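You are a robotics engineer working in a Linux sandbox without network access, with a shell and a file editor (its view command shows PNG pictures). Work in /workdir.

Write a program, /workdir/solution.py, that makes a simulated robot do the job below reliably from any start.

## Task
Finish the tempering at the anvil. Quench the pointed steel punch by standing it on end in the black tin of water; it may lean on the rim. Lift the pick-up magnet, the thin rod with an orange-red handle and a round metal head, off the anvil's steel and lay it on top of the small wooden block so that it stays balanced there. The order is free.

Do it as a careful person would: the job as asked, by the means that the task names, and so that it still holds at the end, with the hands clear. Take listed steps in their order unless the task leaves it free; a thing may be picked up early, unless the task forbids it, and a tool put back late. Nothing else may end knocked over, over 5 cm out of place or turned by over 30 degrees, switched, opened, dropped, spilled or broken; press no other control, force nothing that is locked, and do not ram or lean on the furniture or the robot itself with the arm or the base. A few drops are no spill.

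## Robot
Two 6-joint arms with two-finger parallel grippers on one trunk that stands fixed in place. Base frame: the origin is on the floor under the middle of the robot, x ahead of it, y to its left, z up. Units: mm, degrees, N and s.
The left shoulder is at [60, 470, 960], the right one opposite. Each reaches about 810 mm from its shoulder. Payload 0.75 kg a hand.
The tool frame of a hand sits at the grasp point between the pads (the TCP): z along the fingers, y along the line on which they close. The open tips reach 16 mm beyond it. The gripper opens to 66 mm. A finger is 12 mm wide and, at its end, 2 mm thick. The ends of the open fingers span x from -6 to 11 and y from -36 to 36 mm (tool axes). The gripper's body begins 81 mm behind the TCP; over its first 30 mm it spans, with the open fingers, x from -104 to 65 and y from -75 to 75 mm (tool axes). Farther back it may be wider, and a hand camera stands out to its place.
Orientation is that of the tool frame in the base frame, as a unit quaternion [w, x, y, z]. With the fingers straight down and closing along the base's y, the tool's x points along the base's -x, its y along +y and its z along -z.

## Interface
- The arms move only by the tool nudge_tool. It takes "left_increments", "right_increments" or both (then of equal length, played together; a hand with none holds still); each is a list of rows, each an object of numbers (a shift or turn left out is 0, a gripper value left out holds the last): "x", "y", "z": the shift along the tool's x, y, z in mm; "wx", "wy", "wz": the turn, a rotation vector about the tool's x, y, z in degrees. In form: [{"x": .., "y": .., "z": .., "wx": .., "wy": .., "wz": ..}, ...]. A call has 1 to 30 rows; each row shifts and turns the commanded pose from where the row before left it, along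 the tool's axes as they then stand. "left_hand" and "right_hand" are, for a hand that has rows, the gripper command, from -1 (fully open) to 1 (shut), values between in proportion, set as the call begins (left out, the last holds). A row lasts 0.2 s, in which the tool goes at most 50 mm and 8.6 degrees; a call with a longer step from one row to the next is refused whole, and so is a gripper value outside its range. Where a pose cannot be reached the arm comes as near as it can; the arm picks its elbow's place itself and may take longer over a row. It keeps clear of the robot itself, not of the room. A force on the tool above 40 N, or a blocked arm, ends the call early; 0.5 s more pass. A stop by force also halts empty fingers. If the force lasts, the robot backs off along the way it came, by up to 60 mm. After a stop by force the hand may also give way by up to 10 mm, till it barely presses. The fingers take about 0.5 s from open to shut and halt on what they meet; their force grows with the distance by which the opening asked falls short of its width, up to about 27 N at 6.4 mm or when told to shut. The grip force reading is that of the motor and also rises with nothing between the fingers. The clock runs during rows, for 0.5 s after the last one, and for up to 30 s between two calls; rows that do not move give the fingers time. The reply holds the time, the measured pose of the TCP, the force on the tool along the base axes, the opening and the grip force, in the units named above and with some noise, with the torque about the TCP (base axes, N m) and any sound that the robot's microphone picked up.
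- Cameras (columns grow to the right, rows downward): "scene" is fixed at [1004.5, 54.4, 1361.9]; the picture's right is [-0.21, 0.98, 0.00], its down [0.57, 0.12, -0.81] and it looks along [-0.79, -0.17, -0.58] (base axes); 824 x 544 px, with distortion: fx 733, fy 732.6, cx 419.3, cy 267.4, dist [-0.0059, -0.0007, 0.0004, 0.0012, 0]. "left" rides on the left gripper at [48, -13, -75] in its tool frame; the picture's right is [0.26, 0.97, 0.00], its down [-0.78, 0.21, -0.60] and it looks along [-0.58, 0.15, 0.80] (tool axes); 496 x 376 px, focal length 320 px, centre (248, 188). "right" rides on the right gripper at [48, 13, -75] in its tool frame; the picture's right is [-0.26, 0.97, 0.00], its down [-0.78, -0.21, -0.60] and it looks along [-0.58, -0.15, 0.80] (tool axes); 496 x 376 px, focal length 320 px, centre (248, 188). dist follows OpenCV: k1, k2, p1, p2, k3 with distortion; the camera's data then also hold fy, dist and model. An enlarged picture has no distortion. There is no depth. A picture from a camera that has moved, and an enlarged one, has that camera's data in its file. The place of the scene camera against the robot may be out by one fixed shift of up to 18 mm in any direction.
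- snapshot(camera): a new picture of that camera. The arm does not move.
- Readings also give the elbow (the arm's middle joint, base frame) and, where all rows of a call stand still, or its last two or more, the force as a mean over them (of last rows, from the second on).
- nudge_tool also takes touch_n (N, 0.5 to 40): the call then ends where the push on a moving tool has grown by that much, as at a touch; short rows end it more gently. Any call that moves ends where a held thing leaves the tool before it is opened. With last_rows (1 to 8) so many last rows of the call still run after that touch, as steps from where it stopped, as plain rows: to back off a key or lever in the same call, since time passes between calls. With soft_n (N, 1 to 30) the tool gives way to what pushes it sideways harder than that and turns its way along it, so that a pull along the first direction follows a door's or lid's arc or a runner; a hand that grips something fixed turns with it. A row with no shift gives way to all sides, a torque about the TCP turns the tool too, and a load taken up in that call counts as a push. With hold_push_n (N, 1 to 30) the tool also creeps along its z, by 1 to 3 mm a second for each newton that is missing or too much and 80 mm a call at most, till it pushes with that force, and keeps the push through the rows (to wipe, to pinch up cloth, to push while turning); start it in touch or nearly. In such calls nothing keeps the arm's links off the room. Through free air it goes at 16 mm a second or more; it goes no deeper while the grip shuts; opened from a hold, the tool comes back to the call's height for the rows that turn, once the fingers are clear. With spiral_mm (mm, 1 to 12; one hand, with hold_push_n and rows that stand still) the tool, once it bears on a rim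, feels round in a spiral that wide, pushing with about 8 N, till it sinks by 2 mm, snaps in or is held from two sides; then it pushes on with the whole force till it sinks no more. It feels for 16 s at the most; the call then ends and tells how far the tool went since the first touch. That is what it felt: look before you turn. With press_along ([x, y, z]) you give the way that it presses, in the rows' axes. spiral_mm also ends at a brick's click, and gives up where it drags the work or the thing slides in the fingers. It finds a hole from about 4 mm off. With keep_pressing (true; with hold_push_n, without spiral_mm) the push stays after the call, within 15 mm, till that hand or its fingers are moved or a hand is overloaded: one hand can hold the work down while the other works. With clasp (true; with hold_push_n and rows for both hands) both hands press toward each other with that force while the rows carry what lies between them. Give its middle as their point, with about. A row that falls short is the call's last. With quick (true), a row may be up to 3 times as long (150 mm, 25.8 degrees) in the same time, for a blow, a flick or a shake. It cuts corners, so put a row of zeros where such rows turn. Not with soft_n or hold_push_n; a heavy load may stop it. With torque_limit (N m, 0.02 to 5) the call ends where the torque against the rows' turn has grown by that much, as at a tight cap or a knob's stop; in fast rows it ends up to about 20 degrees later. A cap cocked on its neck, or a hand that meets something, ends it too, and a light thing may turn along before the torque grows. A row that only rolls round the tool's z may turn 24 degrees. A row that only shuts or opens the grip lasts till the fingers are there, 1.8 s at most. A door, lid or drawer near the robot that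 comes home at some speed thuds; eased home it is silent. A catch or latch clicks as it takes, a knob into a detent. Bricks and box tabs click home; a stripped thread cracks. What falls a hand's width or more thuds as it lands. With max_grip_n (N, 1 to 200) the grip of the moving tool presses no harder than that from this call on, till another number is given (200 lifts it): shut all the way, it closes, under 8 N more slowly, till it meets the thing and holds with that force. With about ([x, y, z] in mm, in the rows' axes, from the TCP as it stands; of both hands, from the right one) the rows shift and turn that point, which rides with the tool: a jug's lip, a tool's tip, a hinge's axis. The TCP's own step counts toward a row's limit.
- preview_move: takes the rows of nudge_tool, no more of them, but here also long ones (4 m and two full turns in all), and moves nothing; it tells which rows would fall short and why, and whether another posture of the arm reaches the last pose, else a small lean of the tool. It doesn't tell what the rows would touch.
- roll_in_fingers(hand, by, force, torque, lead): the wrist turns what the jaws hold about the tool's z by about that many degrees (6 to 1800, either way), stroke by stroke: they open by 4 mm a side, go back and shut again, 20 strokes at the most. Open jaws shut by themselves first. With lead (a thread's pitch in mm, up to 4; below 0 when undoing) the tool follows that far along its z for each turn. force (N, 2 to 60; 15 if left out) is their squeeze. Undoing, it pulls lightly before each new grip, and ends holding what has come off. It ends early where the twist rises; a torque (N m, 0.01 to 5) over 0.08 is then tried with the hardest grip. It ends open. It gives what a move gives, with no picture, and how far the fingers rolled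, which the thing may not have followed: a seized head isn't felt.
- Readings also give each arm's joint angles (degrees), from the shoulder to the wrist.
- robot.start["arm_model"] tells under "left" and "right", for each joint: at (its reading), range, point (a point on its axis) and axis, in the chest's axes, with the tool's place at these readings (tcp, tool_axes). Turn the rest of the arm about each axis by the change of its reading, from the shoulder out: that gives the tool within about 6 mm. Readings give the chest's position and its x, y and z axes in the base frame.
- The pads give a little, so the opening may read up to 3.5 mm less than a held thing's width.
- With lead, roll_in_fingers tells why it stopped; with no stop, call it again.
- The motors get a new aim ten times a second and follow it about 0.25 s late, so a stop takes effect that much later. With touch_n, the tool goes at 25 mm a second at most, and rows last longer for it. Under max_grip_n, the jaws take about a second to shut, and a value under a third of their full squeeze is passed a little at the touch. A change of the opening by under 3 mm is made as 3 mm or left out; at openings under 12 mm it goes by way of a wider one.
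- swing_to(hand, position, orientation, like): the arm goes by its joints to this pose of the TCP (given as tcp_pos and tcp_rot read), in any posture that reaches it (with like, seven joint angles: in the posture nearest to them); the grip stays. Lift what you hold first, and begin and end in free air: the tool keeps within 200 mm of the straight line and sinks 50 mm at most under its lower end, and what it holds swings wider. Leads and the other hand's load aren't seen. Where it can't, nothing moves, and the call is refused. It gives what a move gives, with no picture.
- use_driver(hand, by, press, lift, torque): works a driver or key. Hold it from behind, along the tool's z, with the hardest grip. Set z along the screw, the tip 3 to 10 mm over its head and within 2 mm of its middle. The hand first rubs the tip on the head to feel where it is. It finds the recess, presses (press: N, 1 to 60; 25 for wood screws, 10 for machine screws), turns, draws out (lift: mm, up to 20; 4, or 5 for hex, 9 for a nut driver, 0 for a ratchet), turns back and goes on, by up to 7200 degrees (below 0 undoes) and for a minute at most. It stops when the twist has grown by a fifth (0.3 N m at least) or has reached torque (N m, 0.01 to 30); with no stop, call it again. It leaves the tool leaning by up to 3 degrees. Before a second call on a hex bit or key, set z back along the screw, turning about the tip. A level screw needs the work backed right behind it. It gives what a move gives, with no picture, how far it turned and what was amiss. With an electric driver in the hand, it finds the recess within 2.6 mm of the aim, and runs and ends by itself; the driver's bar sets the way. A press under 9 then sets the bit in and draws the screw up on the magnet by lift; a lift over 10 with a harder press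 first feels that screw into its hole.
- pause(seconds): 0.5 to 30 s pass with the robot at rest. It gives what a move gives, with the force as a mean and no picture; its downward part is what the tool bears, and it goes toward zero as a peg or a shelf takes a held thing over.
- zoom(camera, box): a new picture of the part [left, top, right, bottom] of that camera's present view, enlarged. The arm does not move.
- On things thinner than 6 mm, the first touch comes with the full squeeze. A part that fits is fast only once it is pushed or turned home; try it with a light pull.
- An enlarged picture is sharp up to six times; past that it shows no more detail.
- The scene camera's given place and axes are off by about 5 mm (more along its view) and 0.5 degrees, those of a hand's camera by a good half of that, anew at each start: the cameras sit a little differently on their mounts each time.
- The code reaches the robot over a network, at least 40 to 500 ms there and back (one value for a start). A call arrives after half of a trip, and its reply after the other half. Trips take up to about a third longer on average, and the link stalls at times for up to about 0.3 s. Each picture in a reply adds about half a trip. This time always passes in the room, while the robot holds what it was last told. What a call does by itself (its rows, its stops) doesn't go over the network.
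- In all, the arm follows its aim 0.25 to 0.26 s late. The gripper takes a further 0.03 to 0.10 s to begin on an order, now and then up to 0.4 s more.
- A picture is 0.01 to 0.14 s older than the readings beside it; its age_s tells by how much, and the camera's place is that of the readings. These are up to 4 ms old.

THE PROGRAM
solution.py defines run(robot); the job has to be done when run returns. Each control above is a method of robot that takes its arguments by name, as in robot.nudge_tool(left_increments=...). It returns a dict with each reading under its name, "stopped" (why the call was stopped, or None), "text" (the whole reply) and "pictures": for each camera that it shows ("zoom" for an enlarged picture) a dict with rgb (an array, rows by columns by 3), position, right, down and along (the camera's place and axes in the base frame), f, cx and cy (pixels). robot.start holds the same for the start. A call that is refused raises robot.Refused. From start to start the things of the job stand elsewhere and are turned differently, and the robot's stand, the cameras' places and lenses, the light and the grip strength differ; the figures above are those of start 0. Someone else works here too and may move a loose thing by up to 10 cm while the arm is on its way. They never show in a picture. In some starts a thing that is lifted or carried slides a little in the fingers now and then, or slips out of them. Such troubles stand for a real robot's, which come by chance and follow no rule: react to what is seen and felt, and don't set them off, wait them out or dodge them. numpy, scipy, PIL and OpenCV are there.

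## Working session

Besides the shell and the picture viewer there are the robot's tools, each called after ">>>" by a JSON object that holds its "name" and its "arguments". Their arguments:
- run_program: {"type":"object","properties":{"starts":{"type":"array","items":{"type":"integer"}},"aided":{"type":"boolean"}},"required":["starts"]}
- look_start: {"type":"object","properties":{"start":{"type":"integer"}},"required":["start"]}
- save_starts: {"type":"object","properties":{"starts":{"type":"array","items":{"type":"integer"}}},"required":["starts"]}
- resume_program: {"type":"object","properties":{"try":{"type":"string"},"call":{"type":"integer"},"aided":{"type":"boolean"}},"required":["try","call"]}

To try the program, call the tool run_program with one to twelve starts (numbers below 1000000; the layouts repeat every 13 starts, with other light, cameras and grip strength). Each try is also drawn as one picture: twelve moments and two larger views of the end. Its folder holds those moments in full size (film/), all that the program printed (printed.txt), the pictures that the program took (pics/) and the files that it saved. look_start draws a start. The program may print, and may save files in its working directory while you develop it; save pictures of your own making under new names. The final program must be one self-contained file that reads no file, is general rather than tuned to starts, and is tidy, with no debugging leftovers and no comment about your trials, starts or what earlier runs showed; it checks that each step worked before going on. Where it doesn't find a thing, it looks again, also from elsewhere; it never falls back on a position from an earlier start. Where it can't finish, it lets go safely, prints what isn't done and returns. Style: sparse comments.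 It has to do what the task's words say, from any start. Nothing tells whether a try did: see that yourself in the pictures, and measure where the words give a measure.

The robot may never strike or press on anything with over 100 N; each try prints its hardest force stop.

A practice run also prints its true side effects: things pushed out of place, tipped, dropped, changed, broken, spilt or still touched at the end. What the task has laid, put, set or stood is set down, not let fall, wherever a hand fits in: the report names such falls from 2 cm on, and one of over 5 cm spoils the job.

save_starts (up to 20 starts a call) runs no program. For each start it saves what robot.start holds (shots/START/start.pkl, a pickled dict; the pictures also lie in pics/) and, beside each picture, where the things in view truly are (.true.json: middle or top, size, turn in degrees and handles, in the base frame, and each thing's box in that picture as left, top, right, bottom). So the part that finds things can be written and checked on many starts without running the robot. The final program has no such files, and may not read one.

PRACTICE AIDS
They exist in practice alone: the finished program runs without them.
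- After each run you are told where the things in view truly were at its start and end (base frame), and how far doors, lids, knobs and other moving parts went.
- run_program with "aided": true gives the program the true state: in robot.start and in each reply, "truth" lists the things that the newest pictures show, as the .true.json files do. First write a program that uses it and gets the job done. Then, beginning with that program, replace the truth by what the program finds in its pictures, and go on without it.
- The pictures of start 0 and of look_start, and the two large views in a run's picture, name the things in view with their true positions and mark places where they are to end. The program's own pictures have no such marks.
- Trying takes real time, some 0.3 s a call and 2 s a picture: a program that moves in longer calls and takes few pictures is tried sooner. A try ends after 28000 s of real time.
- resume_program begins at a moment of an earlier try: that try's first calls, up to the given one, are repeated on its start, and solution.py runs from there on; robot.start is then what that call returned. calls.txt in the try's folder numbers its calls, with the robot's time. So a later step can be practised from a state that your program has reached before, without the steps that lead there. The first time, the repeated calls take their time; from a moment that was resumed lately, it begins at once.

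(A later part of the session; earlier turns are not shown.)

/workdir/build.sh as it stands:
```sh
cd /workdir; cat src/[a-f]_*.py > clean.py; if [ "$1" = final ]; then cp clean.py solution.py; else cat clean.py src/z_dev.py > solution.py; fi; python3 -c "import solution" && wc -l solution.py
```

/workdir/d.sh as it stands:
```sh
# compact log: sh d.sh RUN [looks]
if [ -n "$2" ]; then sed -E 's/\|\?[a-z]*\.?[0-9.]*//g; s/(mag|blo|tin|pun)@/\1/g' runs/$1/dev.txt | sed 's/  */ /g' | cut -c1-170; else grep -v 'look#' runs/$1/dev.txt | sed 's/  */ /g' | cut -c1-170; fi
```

View /workdir/v/ends.png

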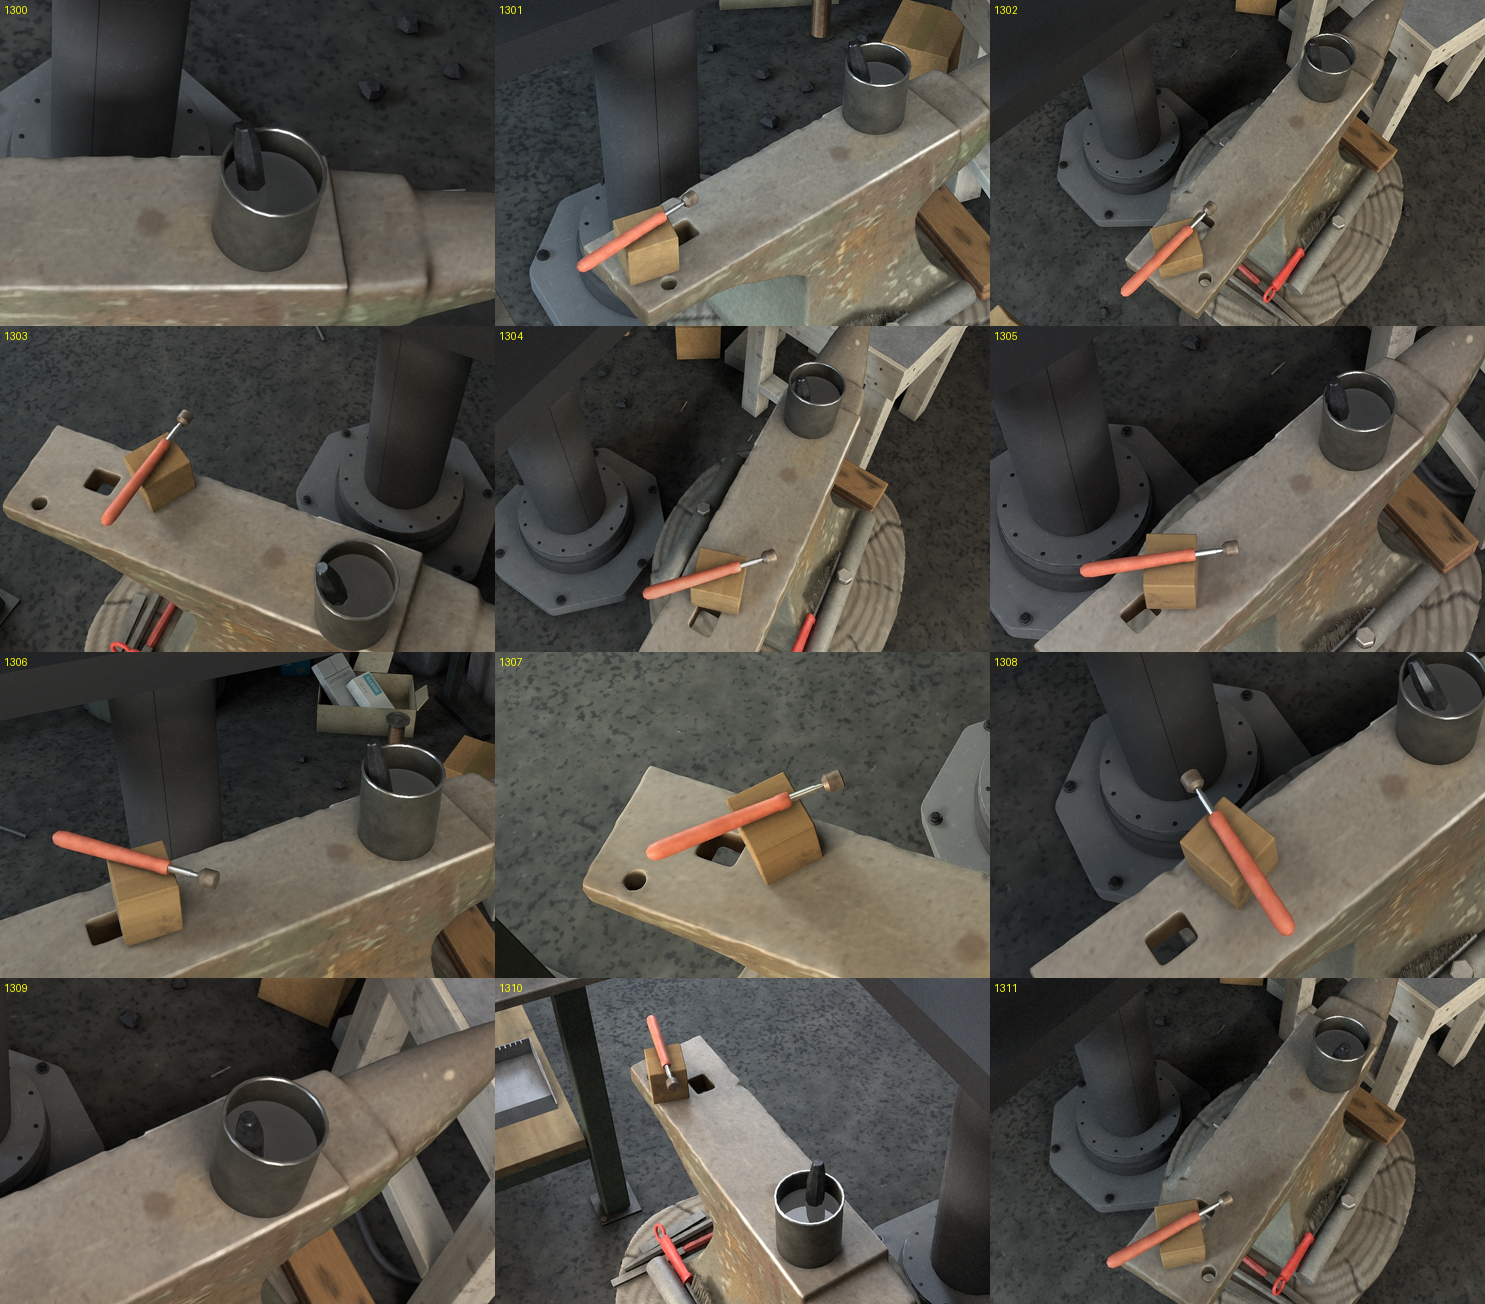

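View /workdir/runs/028_start1308/film.png

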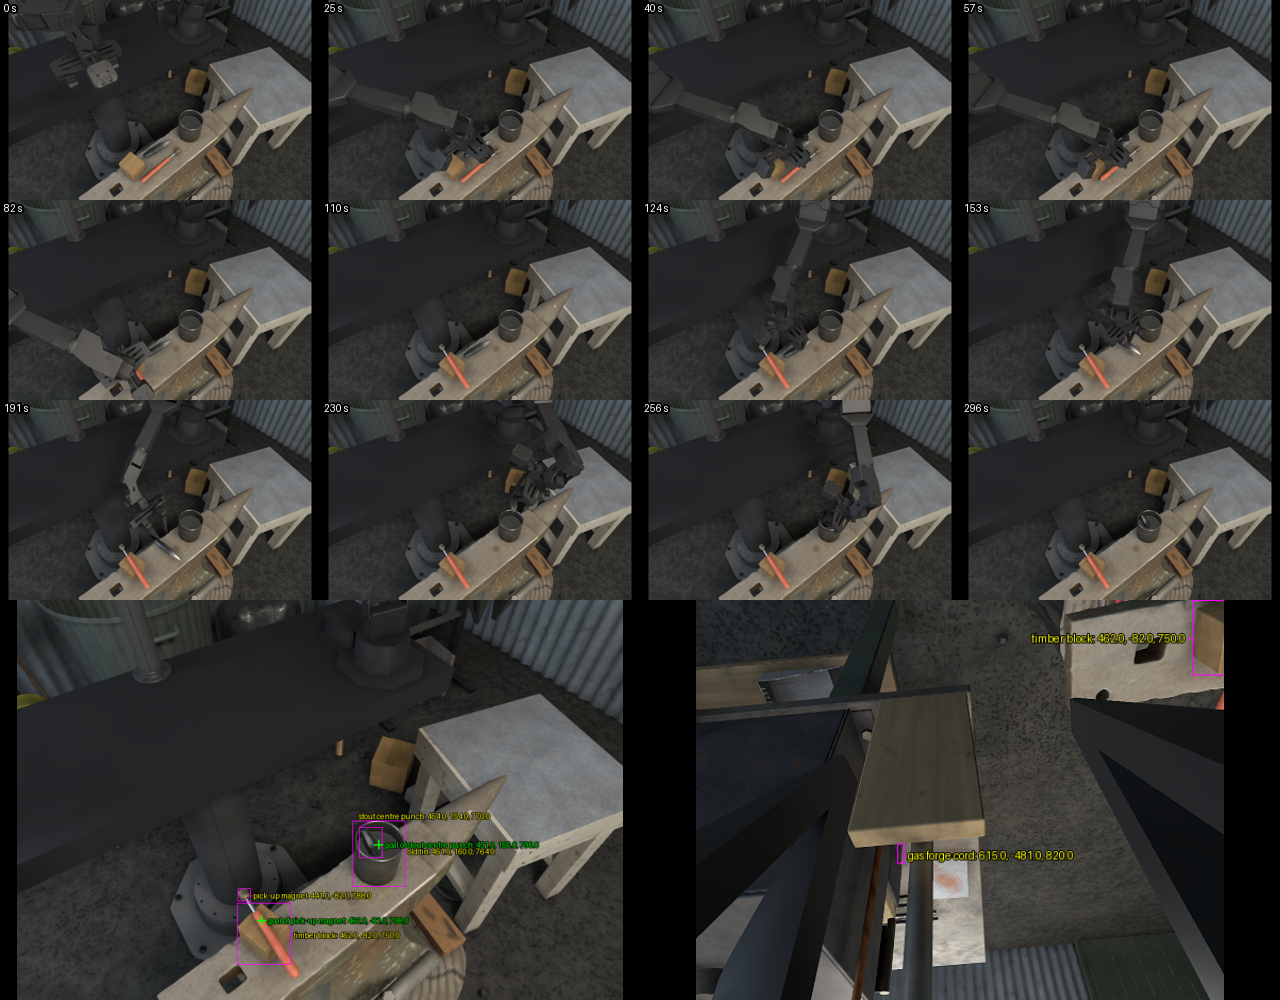

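>>> {"name": "run_program", "arguments": {"starts": [1312,20417,73951,118236,254870,391205,467318,530944,689127,742563,865089,977731], "aided": false}}

```text
start 1312: the program ran to its end; ended at 272 s after 119 calls; force stops 0; side effects: none; picture: runs/029_start1312/film.png
truly, at the start (base frame, mm): stout centre punch middle [445.0, 30.0, 731.0], turned 90.0 degrees; old tin middle [450.0, 176.0, 764.0], turned 35.0 degrees; pick-up magnet middle [498.0, 39.0, 728.0], turned 6.0 degrees; timber block middle [533.0, -125.0, 750.0], turned 164.0 degrees; magnet handle middle [505.0, -17.0, 728.0], slid to 85.0 (shut 0.0, open 85.0)
truly, at the end (base frame, mm): stout centre punch middle [428.0, 165.0, 780.0], turned 21.0 degrees; old tin middle [448.0, 173.0, 764.0], turned 34.0 degrees; pick-up magnet middle [549.0, -104.0, 788.0], turned -31.0 degrees; timber block middle [533.0, -125.0, 750.0], turned 164.0 degrees; magnet handle middle [520.0, -153.0, 788.0], slid to 85.0 (shut 0.0, open 85.0)
truly, parts that move: magnet handle slides from 0 (shut) to 85 (open) mm: 85 at the start, 85 to 85 on the way, 85 at the end; magnet inner tube slides from 0 (shut) to 74 (open) mm: 74 at the start, 74 to 74 on the way, 74 at the end
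The magnet is in its place.
The punch is in its place.

start 20417: the program ran to its end; ended at 247 s after 124 calls; force stops 0; side effects: none; picture: runs/029_start20417/film.png
truly, at the start (base frame, mm): stout centre punch middle [495.0, 69.0, 731.0], turned 101.0 degrees; old tin middle [500.0, 205.0, 764.0], turned 169.0 degrees; pick-up magnet middle [548.0, 40.0, 728.0], turned 6.0 degrees; timber block middle [513.0, -110.0, 750.0], turned 146.0 degrees; magnet handle middle [555.0, -17.0, 728.0], slid to 85.0 (shut 0.0, open 85.0); gas forge plug middle [562.0, -455.0, 930.0], turned 90.0 degrees
truly, at the end (base frame, mm): stout centre punch middle [489.0, 187.0, 779.0], turned 42.0 degrees; old tin middle [500.0, 202.0, 764.0], turned 172.0 degrees; pick-up magnet middle [505.0, -93.0, 788.0], turned -160.0 degrees; timber block middle [514.0, -111.0, 750.0], turned 146.0 degrees; gas forge plug middle [562.0, -455.0, 930.0], turned 90.0 degrees; gas forge cord middle [665.0, -480.0, 820.0]
truly, parts that move: magnet handle slides from 0 (shut) to 85 (open) mm: 85 at the start, 85 to 85 on the way, 85 at the end; magnet inner tube slides from 0 (shut) to 74 (open) mm: 74 at the start, 74 to 74 on the way, 74 at the end
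The magnet is in its place.
The punch is in its place.

start 73951: the program ran to its end; ended at 350 s after 173 calls; force stops 0; side effects: none; picture: runs/029_start73951/film.png
truly, at the start (base frame, mm): stout centre punch middle [495.0, 69.0, 731.0], turned 101.0 degrees; old tin middle [500.0, 205.0, 764.0], turned 169.0 degrees; pick-up magnet middle [548.0, 40.0, 728.0], turned 6.0 degrees; timber block middle [513.0, -110.0, 750.0], turned 146.0 degrees; magnet handle middle [555.0, -17.0, 728.0], slid to 85.0 (shut 0.0, open 85.0)
truly, at the end (base frame, mm): stout centre punch middle [505.0, 202.0, 769.0], turned 62.0 degrees; old tin middle [502.0, 202.0, 764.0], turned 171.0 degrees; pick-up magnet middle [494.0, -107.0, 788.0], turned 80.0 degrees; timber block middle [513.0, -110.0, 750.0], turned 146.0 degrees
truly, parts that move: magnet handle slides from 0 (shut) to 85 (open) mm: 85 at the start, 85 to 85 on the way, 85 at the end; magnet inner tube slides from 0 (shut) to 74 (open) mm: 74 at the start, 74 to 74 on the way, 74 at the end
the magnet has moved
The magnet is in its place.
The punch is in its place.

start 118236: the program ran to its end; ended at 286 s after 126 calls; force stops 0; side effects: none; picture: runs/029_start118236/film.png
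truly, at the start (base frame, mm): stout centre punch middle [445.0, -20.0, 731.0], turned 90.0 degrees; old tin middle [441.0, 118.0, 764.0], turned -84.0 degrees; pick-up magnet middle [498.0, -11.0, 728.0], turned 6.0 degrees; timber block middle [505.0, -264.0, 750.0], turned 171.0 degrees; magnet handle middle [505.0, -67.0, 728.0], slid to 85.0 (shut 0.0, open 85.0); gas forge plug middle [512.0, -505.0, 930.0], turned 90.0 degrees
truly, at the end (base frame, mm): stout centre punch middle [426.0, 96.0, 781.0], turned 28.0 degrees; old tin middle [440.0, 112.0, 764.0], turned -80.0 degrees; pick-up magnet middle [504.0, -240.0, 788.0], turned 9.0 degrees; timber block middle [505.0, -264.0, 750.0], turned 171.0 degrees; gas forge plug middle [512.0, -505.0, 930.0], turned 90.0 degrees; magnet handle middle [513.0, -297.0, 788.0], slid to 85.0 (shut 0.0, open 85.0); gas forge cord middle [615.0, -531.0, 820.0]
truly, parts that move: magnet handle slides from 0 (shut) to 85 (open) mm: 85 at the start, 85 to 85 on the way, 85 at the end; magnet inner tube slides from 0 (shut) to 74 (open) mm: 74 at the start, 74 to 74 on the way, 74 at the end
the punch has moved
The magnet is in its place.
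The punch is in its place.

start 254870: the program ran to its end; ended at 279 s after 129 calls; force stops 0; side effects: none; picture: runs/029_start254870/film.png
truly, at the start (base frame, mm): stout centre punch middle [445.0, 30.0, 731.0], turned 90.0 degrees; old tin middle [478.0, 177.0, 764.0], turned -66.0 degrees; pick-up magnet middle [498.0, 39.0, 728.0], turned 6.0 degrees; timber block middle [482.0, -110.0, 750.0], turned -131.0 degrees; gas forge plug middle [512.0, -455.0, 930.0], turned 90.0 degrees; magnet inner tube middle [502.0, 11.0, 728.0], slid to 74.0 (shut 0.0, open 74.0); magnet handle middle [505.0, -17.0, 728.0], slid to 85.0 (shut 0.0, open 85.0)
truly, at the end (base frame, mm): stout centre punch middle [461.0, 155.0, 780.0], turned 14.0 degrees; old tin middle [476.0, 170.0, 764.0], turned -62.0 degrees; pick-up magnet middle [496.0, -87.0, 788.0], turned -30.0 degrees; timber block middle [482.0, -110.0, 750.0], turned -131.0 degrees; gas forge plug middle [512.0, -455.0, 930.0], turned 90.0 degrees; gas forge cord middle [615.0, -481.0, 820.0]; magnet handle middle [468.0, -137.0, 788.0], slid to 85.0 (shut 0.0, open 85.0)
truly, parts that move: magnet inner tube slides from 0 (shut) to 74 (open) mm: 74 at the start, 74 to 74 on the way, 74 at the end; magnet handle slides from 0 (shut) to 85 (open) mm: 85 at the start, 85 to 85 on the way, 85 at the end
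The magnet is in its place.
The punch is in its place.

start 391205: the program ran to its end; ended at 245 s after 123 calls; force stops 1, the hardest at 40 N; side effects: none; picture: runs/029_start391205/film.png
truly, at the start (base frame, mm): stout centre punch middle [499.0, -49.0, 731.0], turned -94.0 degrees; old tin middle [534.0, 133.0, 764.0], turned -129.0 degrees; pick-up magnet middle [548.0, -11.0, 728.0], turned 6.0 degrees; timber block middle [528.0, -246.0, 750.0], turned 173.0 degrees; gas forge plug middle [562.0, -505.0, 930.0], turned 90.0 degrees; magnet handle middle [555.0, -67.0, 728.0], slid to 85.0 (shut 0.0, open 85.0)
truly, at the end (base frame, mm): stout centre punch middle [536.0, 104.0, 780.0], turned 56.0 degrees; old tin middle [538.0, 125.0, 764.0], turned -124.0 degrees; pick-up magnet middle [548.0, -227.0, 788.0], turned -49.0 degrees; timber block middle [528.0, -246.0, 750.0], turned 173.0 degrees; gas forge plug middle [562.0, -505.0, 930.0], turned 90.0 degrees; magnet handle middle [504.0, -265.0, 788.0], slid to 85.0 (shut 0.0, open 85.0); magnet inner tube middle [526.0, -246.0, 788.0], slid to 74.0 (shut 0.0, open 74.0); gas forge cord middle [665.0, -531.0, 820.0]
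truly, parts that move: magnet handle slides from 0 (shut) to 85 (open) mm: 85 at the start, 85 to 85 on the way, 85 at the end; magnet inner tube slides from 0 (shut) to 74 (open) mm: 74 at the start, 74 to 74 on the way, 74 at the end
The magnet is in its place.
The punch is in its place.

start 467318: the program ran to its end; ended at 271 s after 132 calls; force stops 0; side effects: none; picture: runs/029_start467318/film.png
truly, at the start (base frame, mm): stout centre punch middle [495.0, 69.0, 731.0], turned 101.0 degrees; old tin middle [500.0, 205.0, 764.0], turned 169.0 degrees; pick-up magnet middle [548.0, 40.0, 728.0], turned 6.0 degrees; timber block middle [513.0, -110.0, 750.0], turned 146.0 degrees; magnet inner tube middle [552.0, 11.0, 728.0], slid to 74.0 (shut 0.0, open 74.0); magnet handle middle [555.0, -17.0, 728.0], slid to 85.0 (shut 0.0, open 85.0)
truly, at the end (base frame, mm): stout centre punch middle [485.0, 187.0, 781.0], turned 30.0 degrees; old tin middle [500.0, 202.0, 764.0], turned 172.0 degrees; pick-up magnet middle [510.0, -92.0, 788.0], turned 20.0 degrees; timber block middle [512.0, -111.0, 750.0], turned 146.0 degrees; gas forge plug middle [562.0, -455.0, 930.0], turned 90.0 degrees; gas forge cord middle [665.0, -480.0, 820.0]
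truly, parts that move: magnet inner tube slides from 0 (shut) to 74 (open) mm: 74 at the start, 74 to 74 on the way, 74 at the end; magnet handle slides from 0 (shut) to 85 (open) mm: 85 at the start, 85 to 85 on the way, 85 at the end
The magnet is in its place.
The punch is in its place.

start 530944: the program ran to its end; ended at 275 s after 125 calls; force stops 0; side effects: none; picture: runs/029_start530944/film.png
truly, at the start (base frame, mm): stout centre punch middle [445.0, -70.0, 731.0], turned 90.0 degrees; old tin middle [495.0, 59.0, 764.0], turned -98.0 degrees; pick-up magnet middle [498.0, -61.0, 728.0], turned 6.0 degrees; timber block middle [492.0, -300.0, 750.0], turned 50.0 degrees; magnet handle middle [505.0, -117.0, 728.0], slid to 85.0 (shut 0.0, open 85.0)
truly, at the end (base frame, mm): stout centre punch middle [514.0, 39.0, 780.0], turned 128.0 degrees; old tin middle [500.0, 55.0, 764.0], turned -99.0 degrees; pick-up magnet middle [502.0, -277.0, 788.0], turned -21.0 degrees; timber block middle [492.0, -300.0, 750.0], turned 50.0 degrees; magnet handle middle [481.0, -330.0, 788.0], slid to 85.0 (shut 0.0, open 85.0)
truly, parts that move: magnet handle slides from 0 (shut) to 85 (open) mm: 85 at the start, 85 to 85 on the way, 85 at the end; magnet inner tube slides from 0 (shut) to 74 (open) mm: 74 at the start, 74 to 74 on the way, 74 at the end
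the punch has moved
The magnet is in its place.
The punch is in its place.

start 689127: the program ran to its end; ended at 271 s after 122 calls; force stops 0; side effects: none; picture: runs/029_start689127/film.png
truly, at the start (base frame, mm): stout centre punch middle [445.0, 30.0, 731.0], turned 90.0 degrees; old tin middle [482.0, 184.0, 764.0], turned 134.0 degrees; pick-up magnet middle [498.0, 39.0, 728.0], turned 6.0 degrees; timber block middle [534.0, -172.0, 750.0], turned -13.0 degrees; magnet handle middle [505.0, -17.0, 728.0], slid to 85.0 (shut 0.0, open 85.0); gas forge plug middle [512.0, -455.0, 930.0], turned 90.0 degrees
truly, at the end (base frame, mm): stout centre punch middle [463.0, 173.0, 781.0], turned 41.0 degrees; old tin middle [482.0, 183.0, 764.0], turned 134.0 degrees; pick-up magnet middle [541.0, -150.0, 788.0], turned -10.0 degrees; timber block middle [534.0, -172.0, 750.0], turned -13.0 degrees; gas forge plug middle [512.0, -455.0, 930.0], turned 90.0 degrees; gas forge cord middle [615.0, -481.0, 820.0]; magnet handle middle [531.0, -206.0, 788.0], slid to 85.0 (shut 0.0, open 85.0)
truly, parts that move: magnet handle slides from 0 (shut) to 85 (open) mm: 85 at the start, 85 to 85 on the way, 85 at the end; magnet inner tube slides from 0 (shut) to 74 (open) mm: 74 at the start, 74 to 74 on the way, 74 at the end
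The magnet is in its place.
The punch is in its place.

start 742563: the program ran to its end; ended at 274 s after 128 calls; force stops 0; side effects: none; picture: runs/029_start742563/film.png
truly, at the start (base frame, mm): stout centre punch middle [495.0, -70.0, 731.0], turned 90.0 degrees; old tin middle [539.0, 94.0, 764.0], turned -160.0 degrees; pick-up magnet middle [548.0, -61.0, 728.0], turned 6.0 degrees; timber block middle [506.0, -184.0, 750.0], turned 63.0 degrees; magnet handle middle [555.0, -117.0, 728.0], slid to 85.0 (shut 0.0, open 85.0); magnet inner tube middle [552.0, -89.0, 728.0], slid to 74.0 (shut 0.0, open 74.0)
truly, at the end (base frame, mm): stout centre punch middle [555.0, 77.0, 780.0], turned 102.0 degrees; old tin middle [543.0, 94.0, 764.0], turned -158.0 degrees; pick-up magnet middle [487.0, -183.0, 788.0], turned 90.0 degrees; timber block middle [506.0, -184.0, 750.0], turned 63.0 degrees; magnet inner tube middle [516.0, -183.0, 788.0], slid to 74.0 (shut 0.0, open 74.0); magnet handle middle [545.0, -183.0, 788.0], slid to 85.0 (shut 0.0, open 85.0)
truly, parts that move: magnet handle slides from 0 (shut) to 85 (open) mm: 85 at the start, 85 to 85 on the way, 85 at the end; magnet inner tube slides from 0 (shut) to 74 (open) mm: 74 at the start, 74 to 74 on the way, 74 at the end
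The magnet is in its place.
The punch is in its place.

start 865089: the program ran to its end; ended at 396 s after 178 calls; force stops 0; side effects: none; picture: runs/029_start865089/film.png
truly, at the start (base frame, mm): stout centre punch middle [492.0, -43.0, 731.0], turned 106.0 degrees; old tin middle [507.0, 152.0, 764.0], turned -170.0 degrees; pick-up magnet middle [548.0, -11.0, 728.0], turned 6.0 degrees; timber block middle [532.0, -168.0, 750.0], turned 110.0 degrees; magnet handle middle [555.0, -67.0, 728.0], slid to 85.0 (shut 0.0, open 85.0); gas forge plug middle [562.0, -505.0, 930.0], turned 90.0 degrees
truly, at the end (base frame, mm): stout centre punch middle [509.0, 125.0, 782.0], turned -101.0 degrees; old tin middle [510.0, 149.0, 764.0], turned -169.0 degrees; pick-up magnet middle [549.0, -148.0, 788.0], turned -41.0 degrees; timber block middle [532.0, -168.0, 750.0], turned 110.0 degrees; gas forge plug middle [562.0, -505.0, 930.0], turned 90.0 degrees; magnet handle middle [512.0, -191.0, 788.0], slid to 85.0 (shut 0.0, open 85.0); gas forge cord middle [665.0, -531.0, 820.0]; magnet inner tube middle [531.0, -170.0, 788.0], slid to 74.0 (shut 0.0, open 74.0)
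truly, parts that move: magnet handle slides from 0 (shut) to 85 (open) mm: 85 at the start, 85 to 85 on the way, 85 at the end; magnet inner tube slides from 0 (shut) to 74 (open) mm: 74 at the start, 74 to 74 on the way, 74 at the end
the punch didn't come to rest on the tin
the punch didn't come to rest on the tin
the punch didn't come to rest on the tin
the punch didn't come to rest on the tin
the punch didn't come to rest on the tin
The magnet is in its place.
The punch is in its place.

start 977731: the program ran to its end; ended at 264 s after 120 calls; force stops 0; side effects: none; picture: runs/029_start977731/film.png
truly, at the start (base frame, mm): stout centre punch middle [445.0, -20.0, 731.0], turned 90.0 degrees; old tin middle [441.0, 118.0, 764.0], turned -84.0 degrees; pick-up magnet middle [498.0, -11.0, 728.0], turned 6.0 degrees; timber block middle [505.0, -264.0, 750.0], turned 171.0 degrees; magnet inner tube middle [502.0, -39.0, 728.0], slid to 74.0 (shut 0.0, open 74.0); magnet handle middle [505.0, -67.0, 728.0], slid to 85.0 (shut 0.0, open 85.0)
truly, at the end (base frame, mm): stout centre punch middle [427.0, 100.0, 781.0], turned 45.0 degrees; old tin middle [441.0, 118.0, 764.0], turned -84.0 degrees; pick-up magnet middle [500.0, -242.0, 788.0], turned 10.0 degrees; timber block middle [505.0, -264.0, 750.0], turned 171.0 degrees; magnet handle middle [511.0, -299.0, 788.0], slid to 85.0 (shut 0.0, open 85.0); magnet inner tube middle [506.0, -270.0, 788.0], slid to 74.0 (shut 0.0, open 74.0)
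truly, parts that move: magnet inner tube slides from 0 (shut) to 74 (open) mm: 74 at the start, 74 to 74 on the way, 74 at the end; magnet handle slides from 0 (shut) to 85 (open) mm: 85 at the start, 85 to 85 on the way, 85 at the end
The magnet is in its place.
The punch is in its place.
```

View /workdir/runs/029_start865089/film.png

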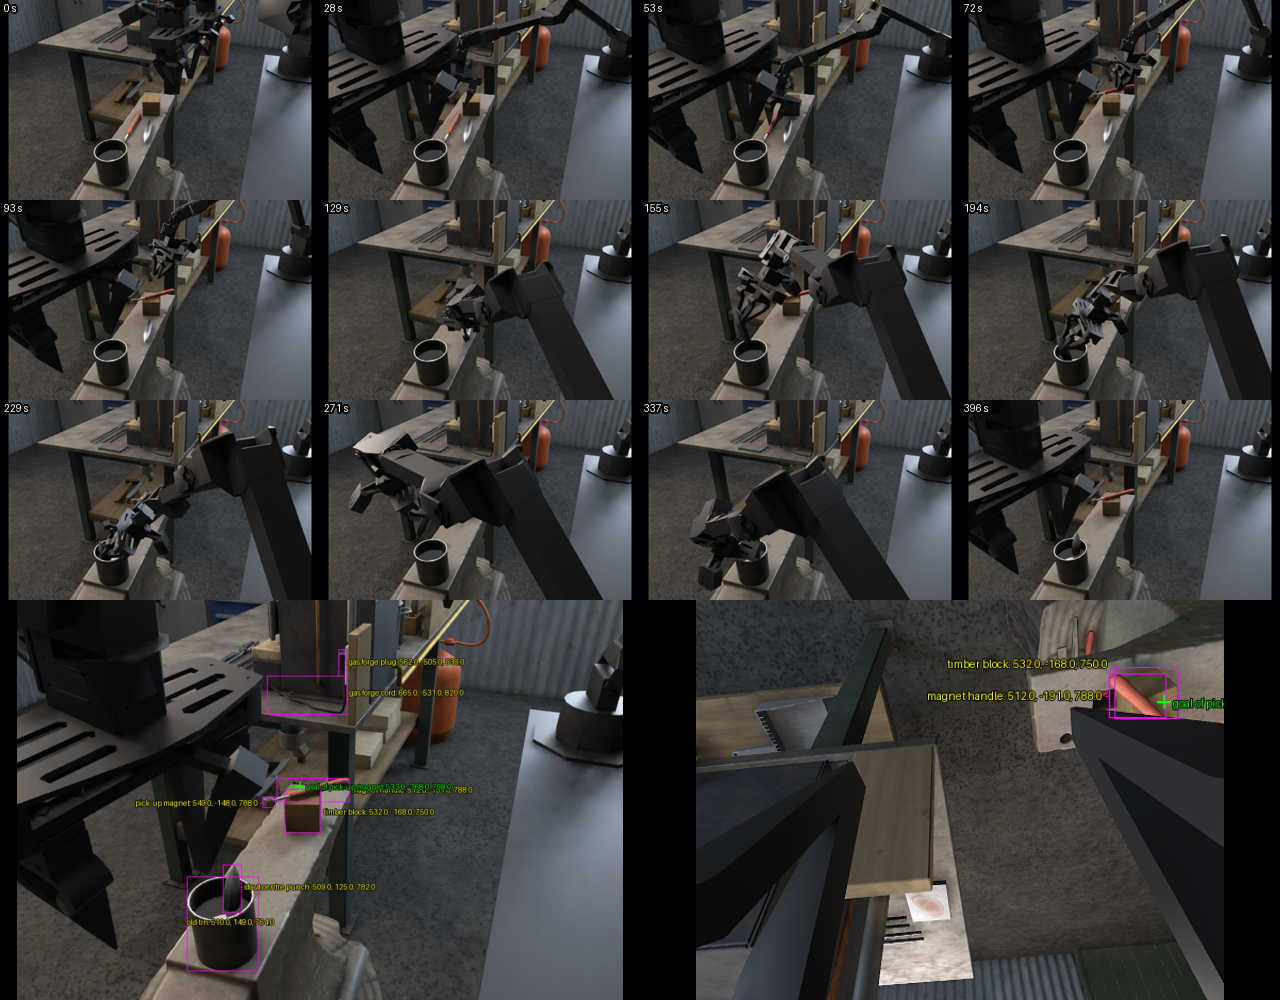

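View /workdir/runs/029_start73951/film.png

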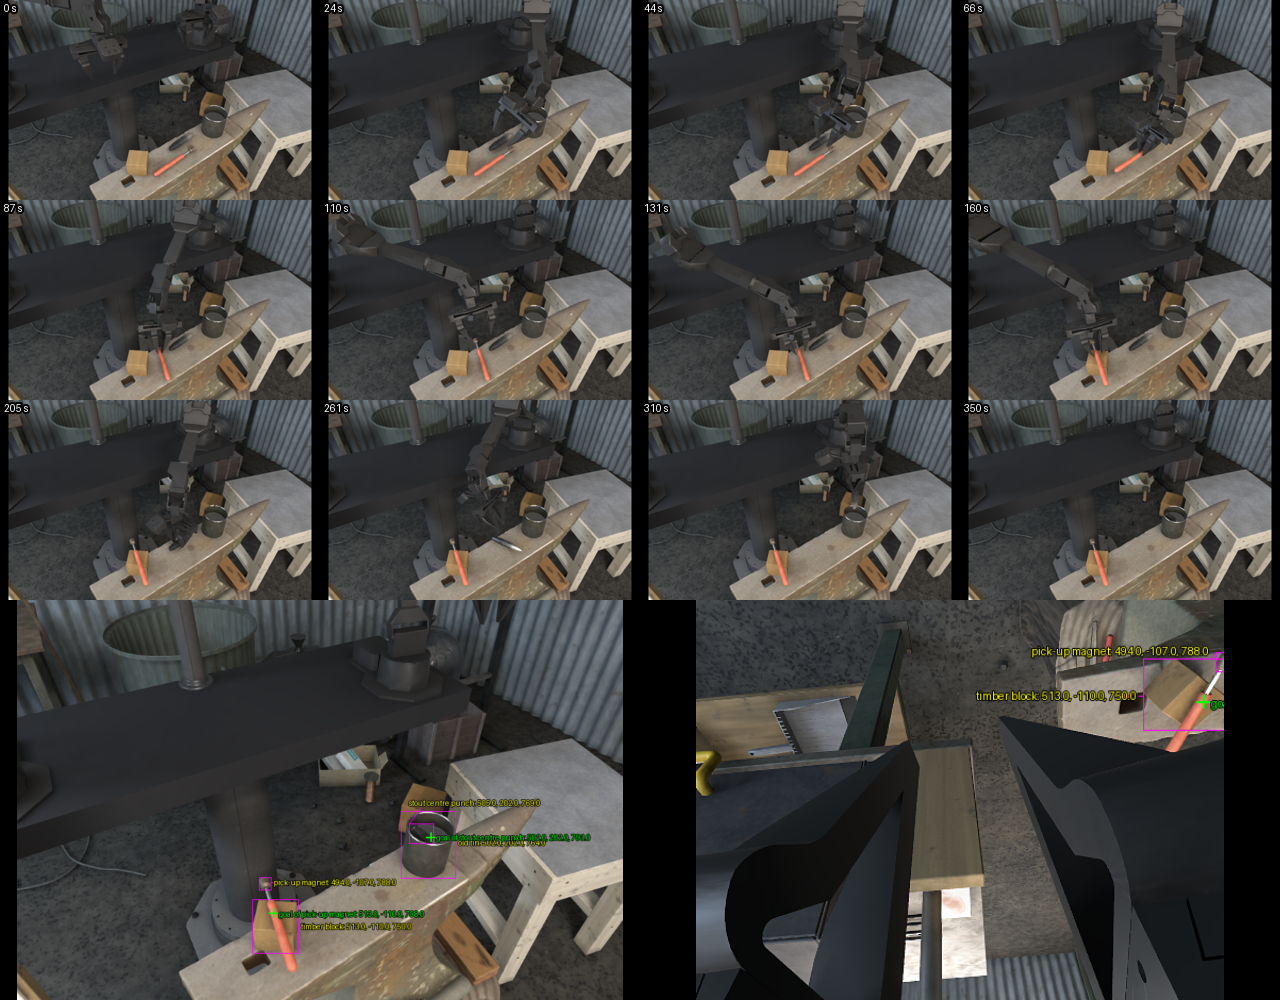

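```bash
cd /workdir; grep -v "s nudge_tool$\|s zoom$\|s snapshot$" runs/029_start391205/calls.txt | head; sh build.sh
```

```text
1573 solution.py
```

```bash
cd /workdir; python3 - <<'E'
import glob
from PIL import Image, ImageDraw
ims=[]
for d in sorted(glob.glob('runs/029_start*')):
    zs=sorted(glob.glob(d+'/pics/*zoom*.png'))
    im=Image.open(zs[-1]).convert('RGB'); w,h=im.size; im=im.crop((w//2-170,h//2-150,w//2+170,h//2+150)); ImageDraw.Draw(im).text((4,4),d.split('start')[-1],fill='yellow'); ims.append(im)
S=Image.new('RGB',(340*4,300*3))
for i,im in enumerate(ims): S.paste(im,(340*(i%4),300*(i//4)))
S.save('v/ends.png')
E
```

```text
(no output)
```

View /workdir/v/ends.png

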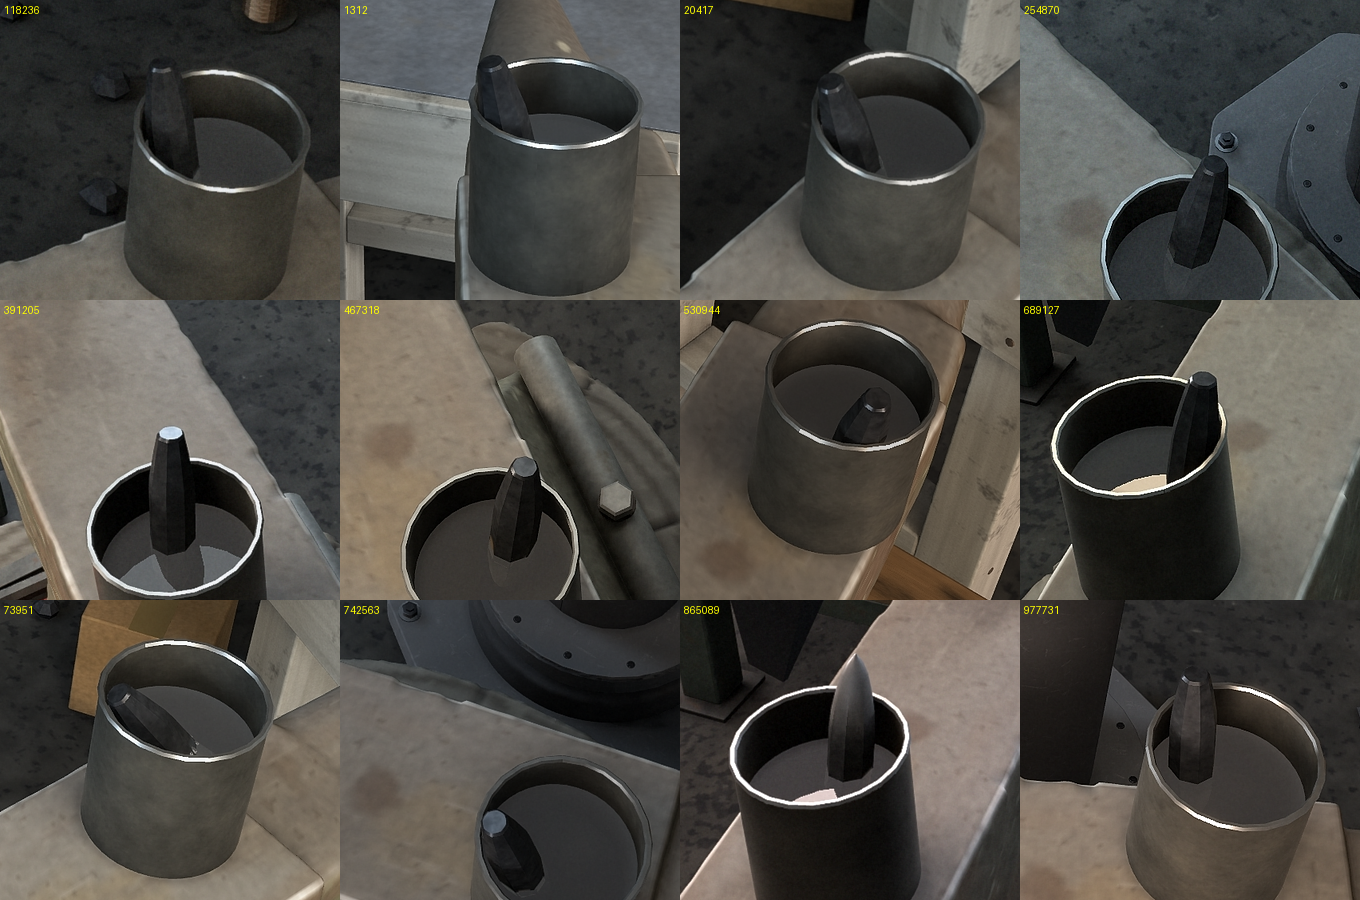

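>>> {"name": "run_program", "arguments": {"starts": [865089,530944], "aided": true}}

```text
start 865089: the program ran to its end; ended at 205 s after 88 calls; force stops 0; side effects: none; picture: runs/030_start865089/film.png
truly, at the start (base frame, mm): stout centre punch middle [492.0, -43.0, 731.0], turned 106.0 degrees; old tin middle [507.0, 152.0, 764.0], turned -170.0 degrees; pick-up magnet middle [548.0, -11.0, 728.0], turned 6.0 degrees; timber block middle [532.0, -168.0, 750.0], turned 110.0 degrees; magnet handle middle [555.0, -67.0, 728.0], slid to 85.0 (shut 0.0, open 85.0); gas forge plug middle [562.0, -505.0, 930.0], turned 90.0 degrees
truly, at the end (base frame, mm): stout centre punch middle [519.0, 167.0, 781.0], turned 66.0 degrees; old tin middle [508.0, 151.0, 764.0], turned -171.0 degrees; pick-up magnet middle [548.0, -150.0, 788.0], turned -41.0 degrees; timber block middle [532.0, -168.0, 750.0], turned 110.0 degrees; gas forge plug middle [562.0, -505.0, 930.0], turned 90.0 degrees; magnet handle middle [511.0, -193.0, 788.0], slid to 85.0 (shut 0.0, open 85.0); gas forge cord middle [665.0, -531.0, 820.0]; magnet inner tube middle [530.0, -171.0, 788.0], slid to 74.0 (shut 0.0, open 74.0)
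truly, parts that move: magnet handle slides from 0 (shut) to 85 (open) mm: 85 at the start, 85 to 85 on the way, 85 at the end; magnet inner tube slides from 0 (shut) to 74 (open) mm: 74 at the start, 74 to 74 on the way, 74 at the end
The magnet is in its place.
The punch is in its place.

start 530944: the program ran to its end; ended at 277 s after 127 calls; force stops 0; side effects: none; picture: runs/030_start530944/film.png
truly, at the start (base frame, mm): stout centre punch middle [445.0, -70.0, 731.0], turned 90.0 degrees; old tin middle [495.0, 59.0, 764.0], turned -98.0 degrees; pick-up magnet middle [498.0, -61.0, 728.0], turned 6.0 degrees; timber block middle [492.0, -300.0, 750.0], turned 50.0 degrees; magnet handle middle [505.0, -117.0, 728.0], slid to 85.0 (shut 0.0, open 85.0)
truly, at the end (base frame, mm): stout centre punch middle [505.0, 43.0, 779.0], turned 119.0 degrees; old tin middle [495.0, 59.0, 764.0], turned -98.0 degrees; pick-up magnet middle [502.0, -277.0, 788.0], turned -20.0 degrees; timber block middle [492.0, -300.0, 750.0], turned 50.0 degrees; magnet handle middle [482.0, -331.0, 788.0], slid to 85.0 (shut 0.0, open 85.0)
truly, parts that move: magnet handle slides from 0 (shut) to 85 (open) mm: 85 at the start, 85 to 85 on the way, 85 at the end; magnet inner tube slides from 0 (shut) to 74 (open) mm: 74 at the start, 74 to 74 on the way, 74 at the end
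the punch has moved
The magnet is in its place.
The punch is in its place.
```

```bash
cd /workdir; sh d.sh 030_start865089 looks | cut -c1-190; ls runs/029_start865089/pics | grep png | tr '\n' ' '; sh d.sh 030_start530944 looks | grep -B8 -A6 TROUBLE
```

```text
 0 look#1 scene | => bloa[-4,0,0] maga[-2,-13,0] tina[-5,1,0] puna[-3,-7,0] lead 0.16 0.01
 10 look#2 scene blo.91 mag.58 tin.65 pun.60| => bloa[-3,-1,0] maga[-3,-3,0] tina[-5,2,0] puna[-2,-8,0] lead 0.44 0.15
 10 look#3 scene blo.89 mag.71 tin.61 pun.60| => bloa[-3,-1,0] maga[-4,-3,0] tina[-5,3,1] puna[-2,-8,0] lead 0.73 0.31
 10 look#4 scene blo.89 mag.71 tin.62 pun.59| => bloa[-3,-1,0] maga[-4,-2,0] tina[-5,3,1] puna[-2,-8,0] lead 1.00 0.19
 10 grip magnet right s=64 a=18 r=-10 flip=True lee 5
 28 look#5 right blo.87 mag.92 pun.60| => bloa[-7,-2,0] maga[-6,-3,0] tina[-8,2,0] puna[-5,-9,0] lead 1.06 0.19
 28 look#6 scene blo.78 mag.71 tin.62 pun.60| => bloa[-6,-2,0] maga[-7,-4,0] tina[-8,2,1] puna[-5,-10,0] lead 1.34 0.28
 36 sink 32 False at [-2.5 0.3 30.1] rot 0.4 Fmax 28
 36 look#7 right blo.53 mag.94 pun.66| => bloa[-7,-2,0] maga[-7,-4,0] tina[-8,2,1] puna[-6,-10,0] lead 1.43 0.28
 36 look#8 scene blo.49 mag.68 tin.62 pun.56| => bloa[-7,-2,0] maga[-7,-4,0] tina[-9,2,1] puna[-6,-10,0] lead 1.67 0.36
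 43 sink 20 False at [-4.2 -0.2 16.7] rot 0.9 Fmax 28
 49 sink -1.0 True at [2.7 2.5 0.7] rot 0.8 Fmax 30
 52 shut 13.9
 56 look#9 right pun.71|mag.93|mag.86|mag.93|mag.45|mag.35 => bloa[-7,-2,0] magr[-7,-4,-1] tina[-9,2,1] puna[-6,-10,1] lead 1.67 0.36
 56 look#10 scene blo.42 pun.61|pun.61|mag.60 => bloa[-7,-2,0] magr[-6,-4,-1] tina[-9,2,1] puna[-6,-10,1] lead 1.67 0.52
 56 place magnet block [ 525. -170. 788.] h=50 lean 90
 66 look#11 right blo.92 pun.62|mag.91|mag.91|mag.93|mag.41|mag.38 => bloa[-8,1,0] magr[-10,-2,-1] tina[-8,5,1] puna[-6,-7,1] lead 1.67 0.52
 66 look#12 scene blo.90 pun.69| => bloa[-8,0,0] magr[-10,-2,-1] tina[-8,5,1] puna[-6,-7,1] lead 1.67 0.52
 71 sink 18 False at [-0.1 -0.2 20.7] rot 0.6 Fmax 22
 78 sink -8 True at [ 1.5 0.3 -1.8] rot 0.5 Fmax 16
 80 look#13 right blo.95 pun.59|mag.92||mag.88|mag.52|mag.47 => bloa[-8,0,1] magr[-9,-2,-2] tina[-8,5,1] puna[-6,-7,1] lead 1.67 0.52
 80 look#14 scene blo.85 pun.64|mag.75|mag.75|mag.48|mag.28|mag.19 => bloa[-8,0,0] magr[-10,-3,0] tina[-8,5,1] puna[-6,-7,1] lead 1.67 0.52
 90 look#15 right blo.92 mag.87 pun.65| => bloa[-8,-1,0] magb[-10,-3,0] tina[-7,4,1] puna[-6,-7,1] lead 1.67 0.52
 90 look#16 scene blo.88 mag.83 pun.67| => bloa[-8,-1,0] magb[-10,-3,0] tina[-7,4,1] puna[-5,-7,1] lead 1.67 0.52
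 90 grip punch left s=23 a=36 r=0 flip=False lee 11
 111 look#17 left blo.84 mag.65 pun.66| => bloa[-6,-2,0] magb[-9,-4,0] tina[-7,3,1] puna[-5,-9,1] lead 1.67 0.52
 111 look#18 scene tin.61 pun.56| => bloa[-7,-1,0] magb[-10,-3,0] tina[-8,5,1] puna[-1,-17,0] lead 1.67 0.52
 120 sink 32 False at [-0.7 -1.2 32.7] rot 0.3 Fmax 23
 120 look#19 left blo.80 mag.70 pun.56| => bloa[-6,-1,0] magb[-10,-3,0] tina[-8,5,1] puna[-2,-16,0] lead 1.67 0.52
 120 look#20 scene tin.59| => bloa[-6,-1,0] magb[-10,-3,0] tina[-8,6,2] puna[-2,-16,0] lead 1.67 0.52
 126 sink 20 False at [ 0. -0.2 20.4] rot 0.2 Fmax 15
 129 sink 2.5 False at [-1.1 0.6 1.3] rot 0.3 Fmax 22
 132 shut 21.6
 136 look#21 left blo.67 mag.70|pun.70|pun.70|pun.24|pun.21|pun.32 => bloa[-6,-2,0] magb[-9,-3,0] tina[-8,5,2] punl[-4,-11,1] lead 1.67 0.52
 141 look#22 left mag.75|pun.73|pun.73|pun.31|pun.37|pun.23 => bloa[-6,-2,0] magb[-9,-3,0] tina[-8,5,2] punl[-4,-10,1] lead 1.67 0.52
 141 look#23 scene tin.64| => bloa[-6,-2,0] magb[-9,-3,0] tina[-8,6,2] punl[-4,-11,1] lead 1.67 0.52
 141 place punch tin [506. 170. 785.] h=-120 lean 14
 155 look#24 left tin.56|pun.64|pun.64|pun.35|pun.25|pun.24 => bloa[-6,-2,0] magb[-9,-3,0] tina[-7,5,2] punl[-8,2,-6] lead 1.67 0.52
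 155 look#25 scene blo.88 tin.67|pun.45|pun.45|pun.24|pun.15|pun.26 => bloa[-6,-1,0] magb[-9,-3,0] tina[-8,5,2] punl[-8,3,-7] lead 1.67 0.52
 165 sink 18 False at [-0.4 0.3 18.4] rot 0.3 Fmax 15
 176 sink -8 True at [ 2. -1.6 -7.8] rot 1.1 Fmax 27
 177 look#26 left tin.45|pun.72|pun.72|pun.44|pun.29|pun.50 => bloa[-6,-1,0] magb[-8,-3,0] tina[-7,4,2] punl[-7,3,-7] lead 1.67 0.52
 177 look#27 scene tin.67| => bloa[-6,-1,0] magb[-8,-3,0] tina[-8,5,2] punl[-7,3,-7] lead 1.67 0.52
 188 look#28 left tin.56 pun.66| => bloa[-6,-1,0] magb[-9,-3,0] tina[-8,5,2] punt[-9,5,-7] lead 1.67 0.52
 188 look#29 scene tin.62 pun.71| => bloa[-6,-1,0] magb[-9,-3,0] tina[-8,5,2] punt[-9,4,-7] lead 1.67 0.52
 199 look#30 scene blo.87 mag.88 tin.70 pun.75| => bloa[-6,-1,0] magb[-9,-4,0] tina[-8,5,2] punt[-10,8,0] lead 1.67 0.52
 199 look#31 scene blo.88 mag.88| => bloa[-6,-1,0] magb[-10,-4,0] tina[-8,5,2] punt[-10,8,0] lead 1.67 0.52
 199 look#32 scene blo.87 mag.82 tin.66 pun.80| => bloa[-6,-2,-1] magb[-10,-4,0] tina[-8,5,2] punt[-10,8,0] lead 1.67 0.52
 199 calls 89 cpu 56
000_left.png 000_right.png 000_scene.png 004_zoom.png 005_zoom.png 007_zoom.png 011_right.png 012_zoom.png 016_right.png 017_zoom.png 030_right.png 031_zoom.png 035_right.png 036_zoom.png 046_right.png 047_zoom.png 051_right.png 052_zoom.png 059_left.png 060_zoom.png 066_left.png 067_zoom.png 077_left.png 080_left.png 081_zoom.png 084_left.png 085_zoom.png 098_left.png 099_zoom.png 102_left.png 103_zoom.png 115_left.png 116_zoom.png 119_left.png 120_zoom.png 131_left.png 132_zoom.png 135_left.png 136_zoom.png 148_left.png 150_zoom.png 155_left.png 156_zoom.png 168_left.png 169_zoom.png 171_left.png 172_zoom.png 188_left.png 189_zoom.png 192_right.png 198_left.png 199_zoom.png 201_zoom.png 202_zoom.png 204_zoom.png 205_zoom.png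 207_right.png 212_left.png 214_zoom.png  206 sink 2.5 False at [-0.2 1.1 2. ] rot 0.2 Fmax 22
 208 shut 21.6
 213 look#33 left |pun.89|pun.60|pun.89|pun.41|pun.53 => bloa[2,2,0] magb[1,-1,0] tina[1,0,1] punl[2,0,0] lead 1.94 1.69
 217 look#34 left |pun.91|pun.61|pun.89|pun.44|pun.46 => bloa[2,2,0] magb[1,-1,0] tina[1,0,1] punl[1,0,0] lead 1.94 1.69
 217 look#35 scene tin.61|pun.66 => bloa[2,1,-1] magb[1,-1,-1] tina[1,0,1] punl[2,0,2] lead 1.94 1.69
 217 place punch tin [502. 49. 785.] h=120 lean 10
 231 look#36 left blo.81|pun.57|pun.82|pun.50|pun.53|pun.50 => bloa[1,0,-1] magb[2,-2,-1] tina[3,-1,1] punl[1,-3,-1] lead 1.94 1.69
 231 look#37 scene tin.60|pun.81|pun.80|pun.40|pun.18|pun.26 => bloa[2,-1,-1] magb[2,-2,-1] tina[3,-2,1] punl[3,-2,2] lead 1.94 1.69
 231 TROUBLE the punch has moved
 231 place punch tin [504. 48. 785.] h=120 lean 10
 236 look#38 left |pun.81|pun.77|pun.45|pun.52|pun.49 => bloa[2,-1,0] magb[2,-3,-1] tina[3,-2,1] punl[3,-1,0] lead 1.94 1.69
 236 look#39 scene tin.61|pun.86|pun.87|pun.19|pun.37|pun.44 => bloa[2,-1,0] magb[2,-3,-1] tina[4,-2,1] punl[3,0,1] lead 1.94 1.69
 245 sink 18 False at [-0.8 -2.4 19.4] rot 0.3 Fmax 28
 250 sink -8 True at [ 1.3 -2.4 1. ] rot 0.9 Fmax 20
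 252 look#40 left |pun.77|pun.61|pun.77|pun.41|pun.48 => bloa[2,-1,0] magb[2,-3,-1] tina[4,-2,1] punl[4,-2,1] lead 1.94 1.69
```

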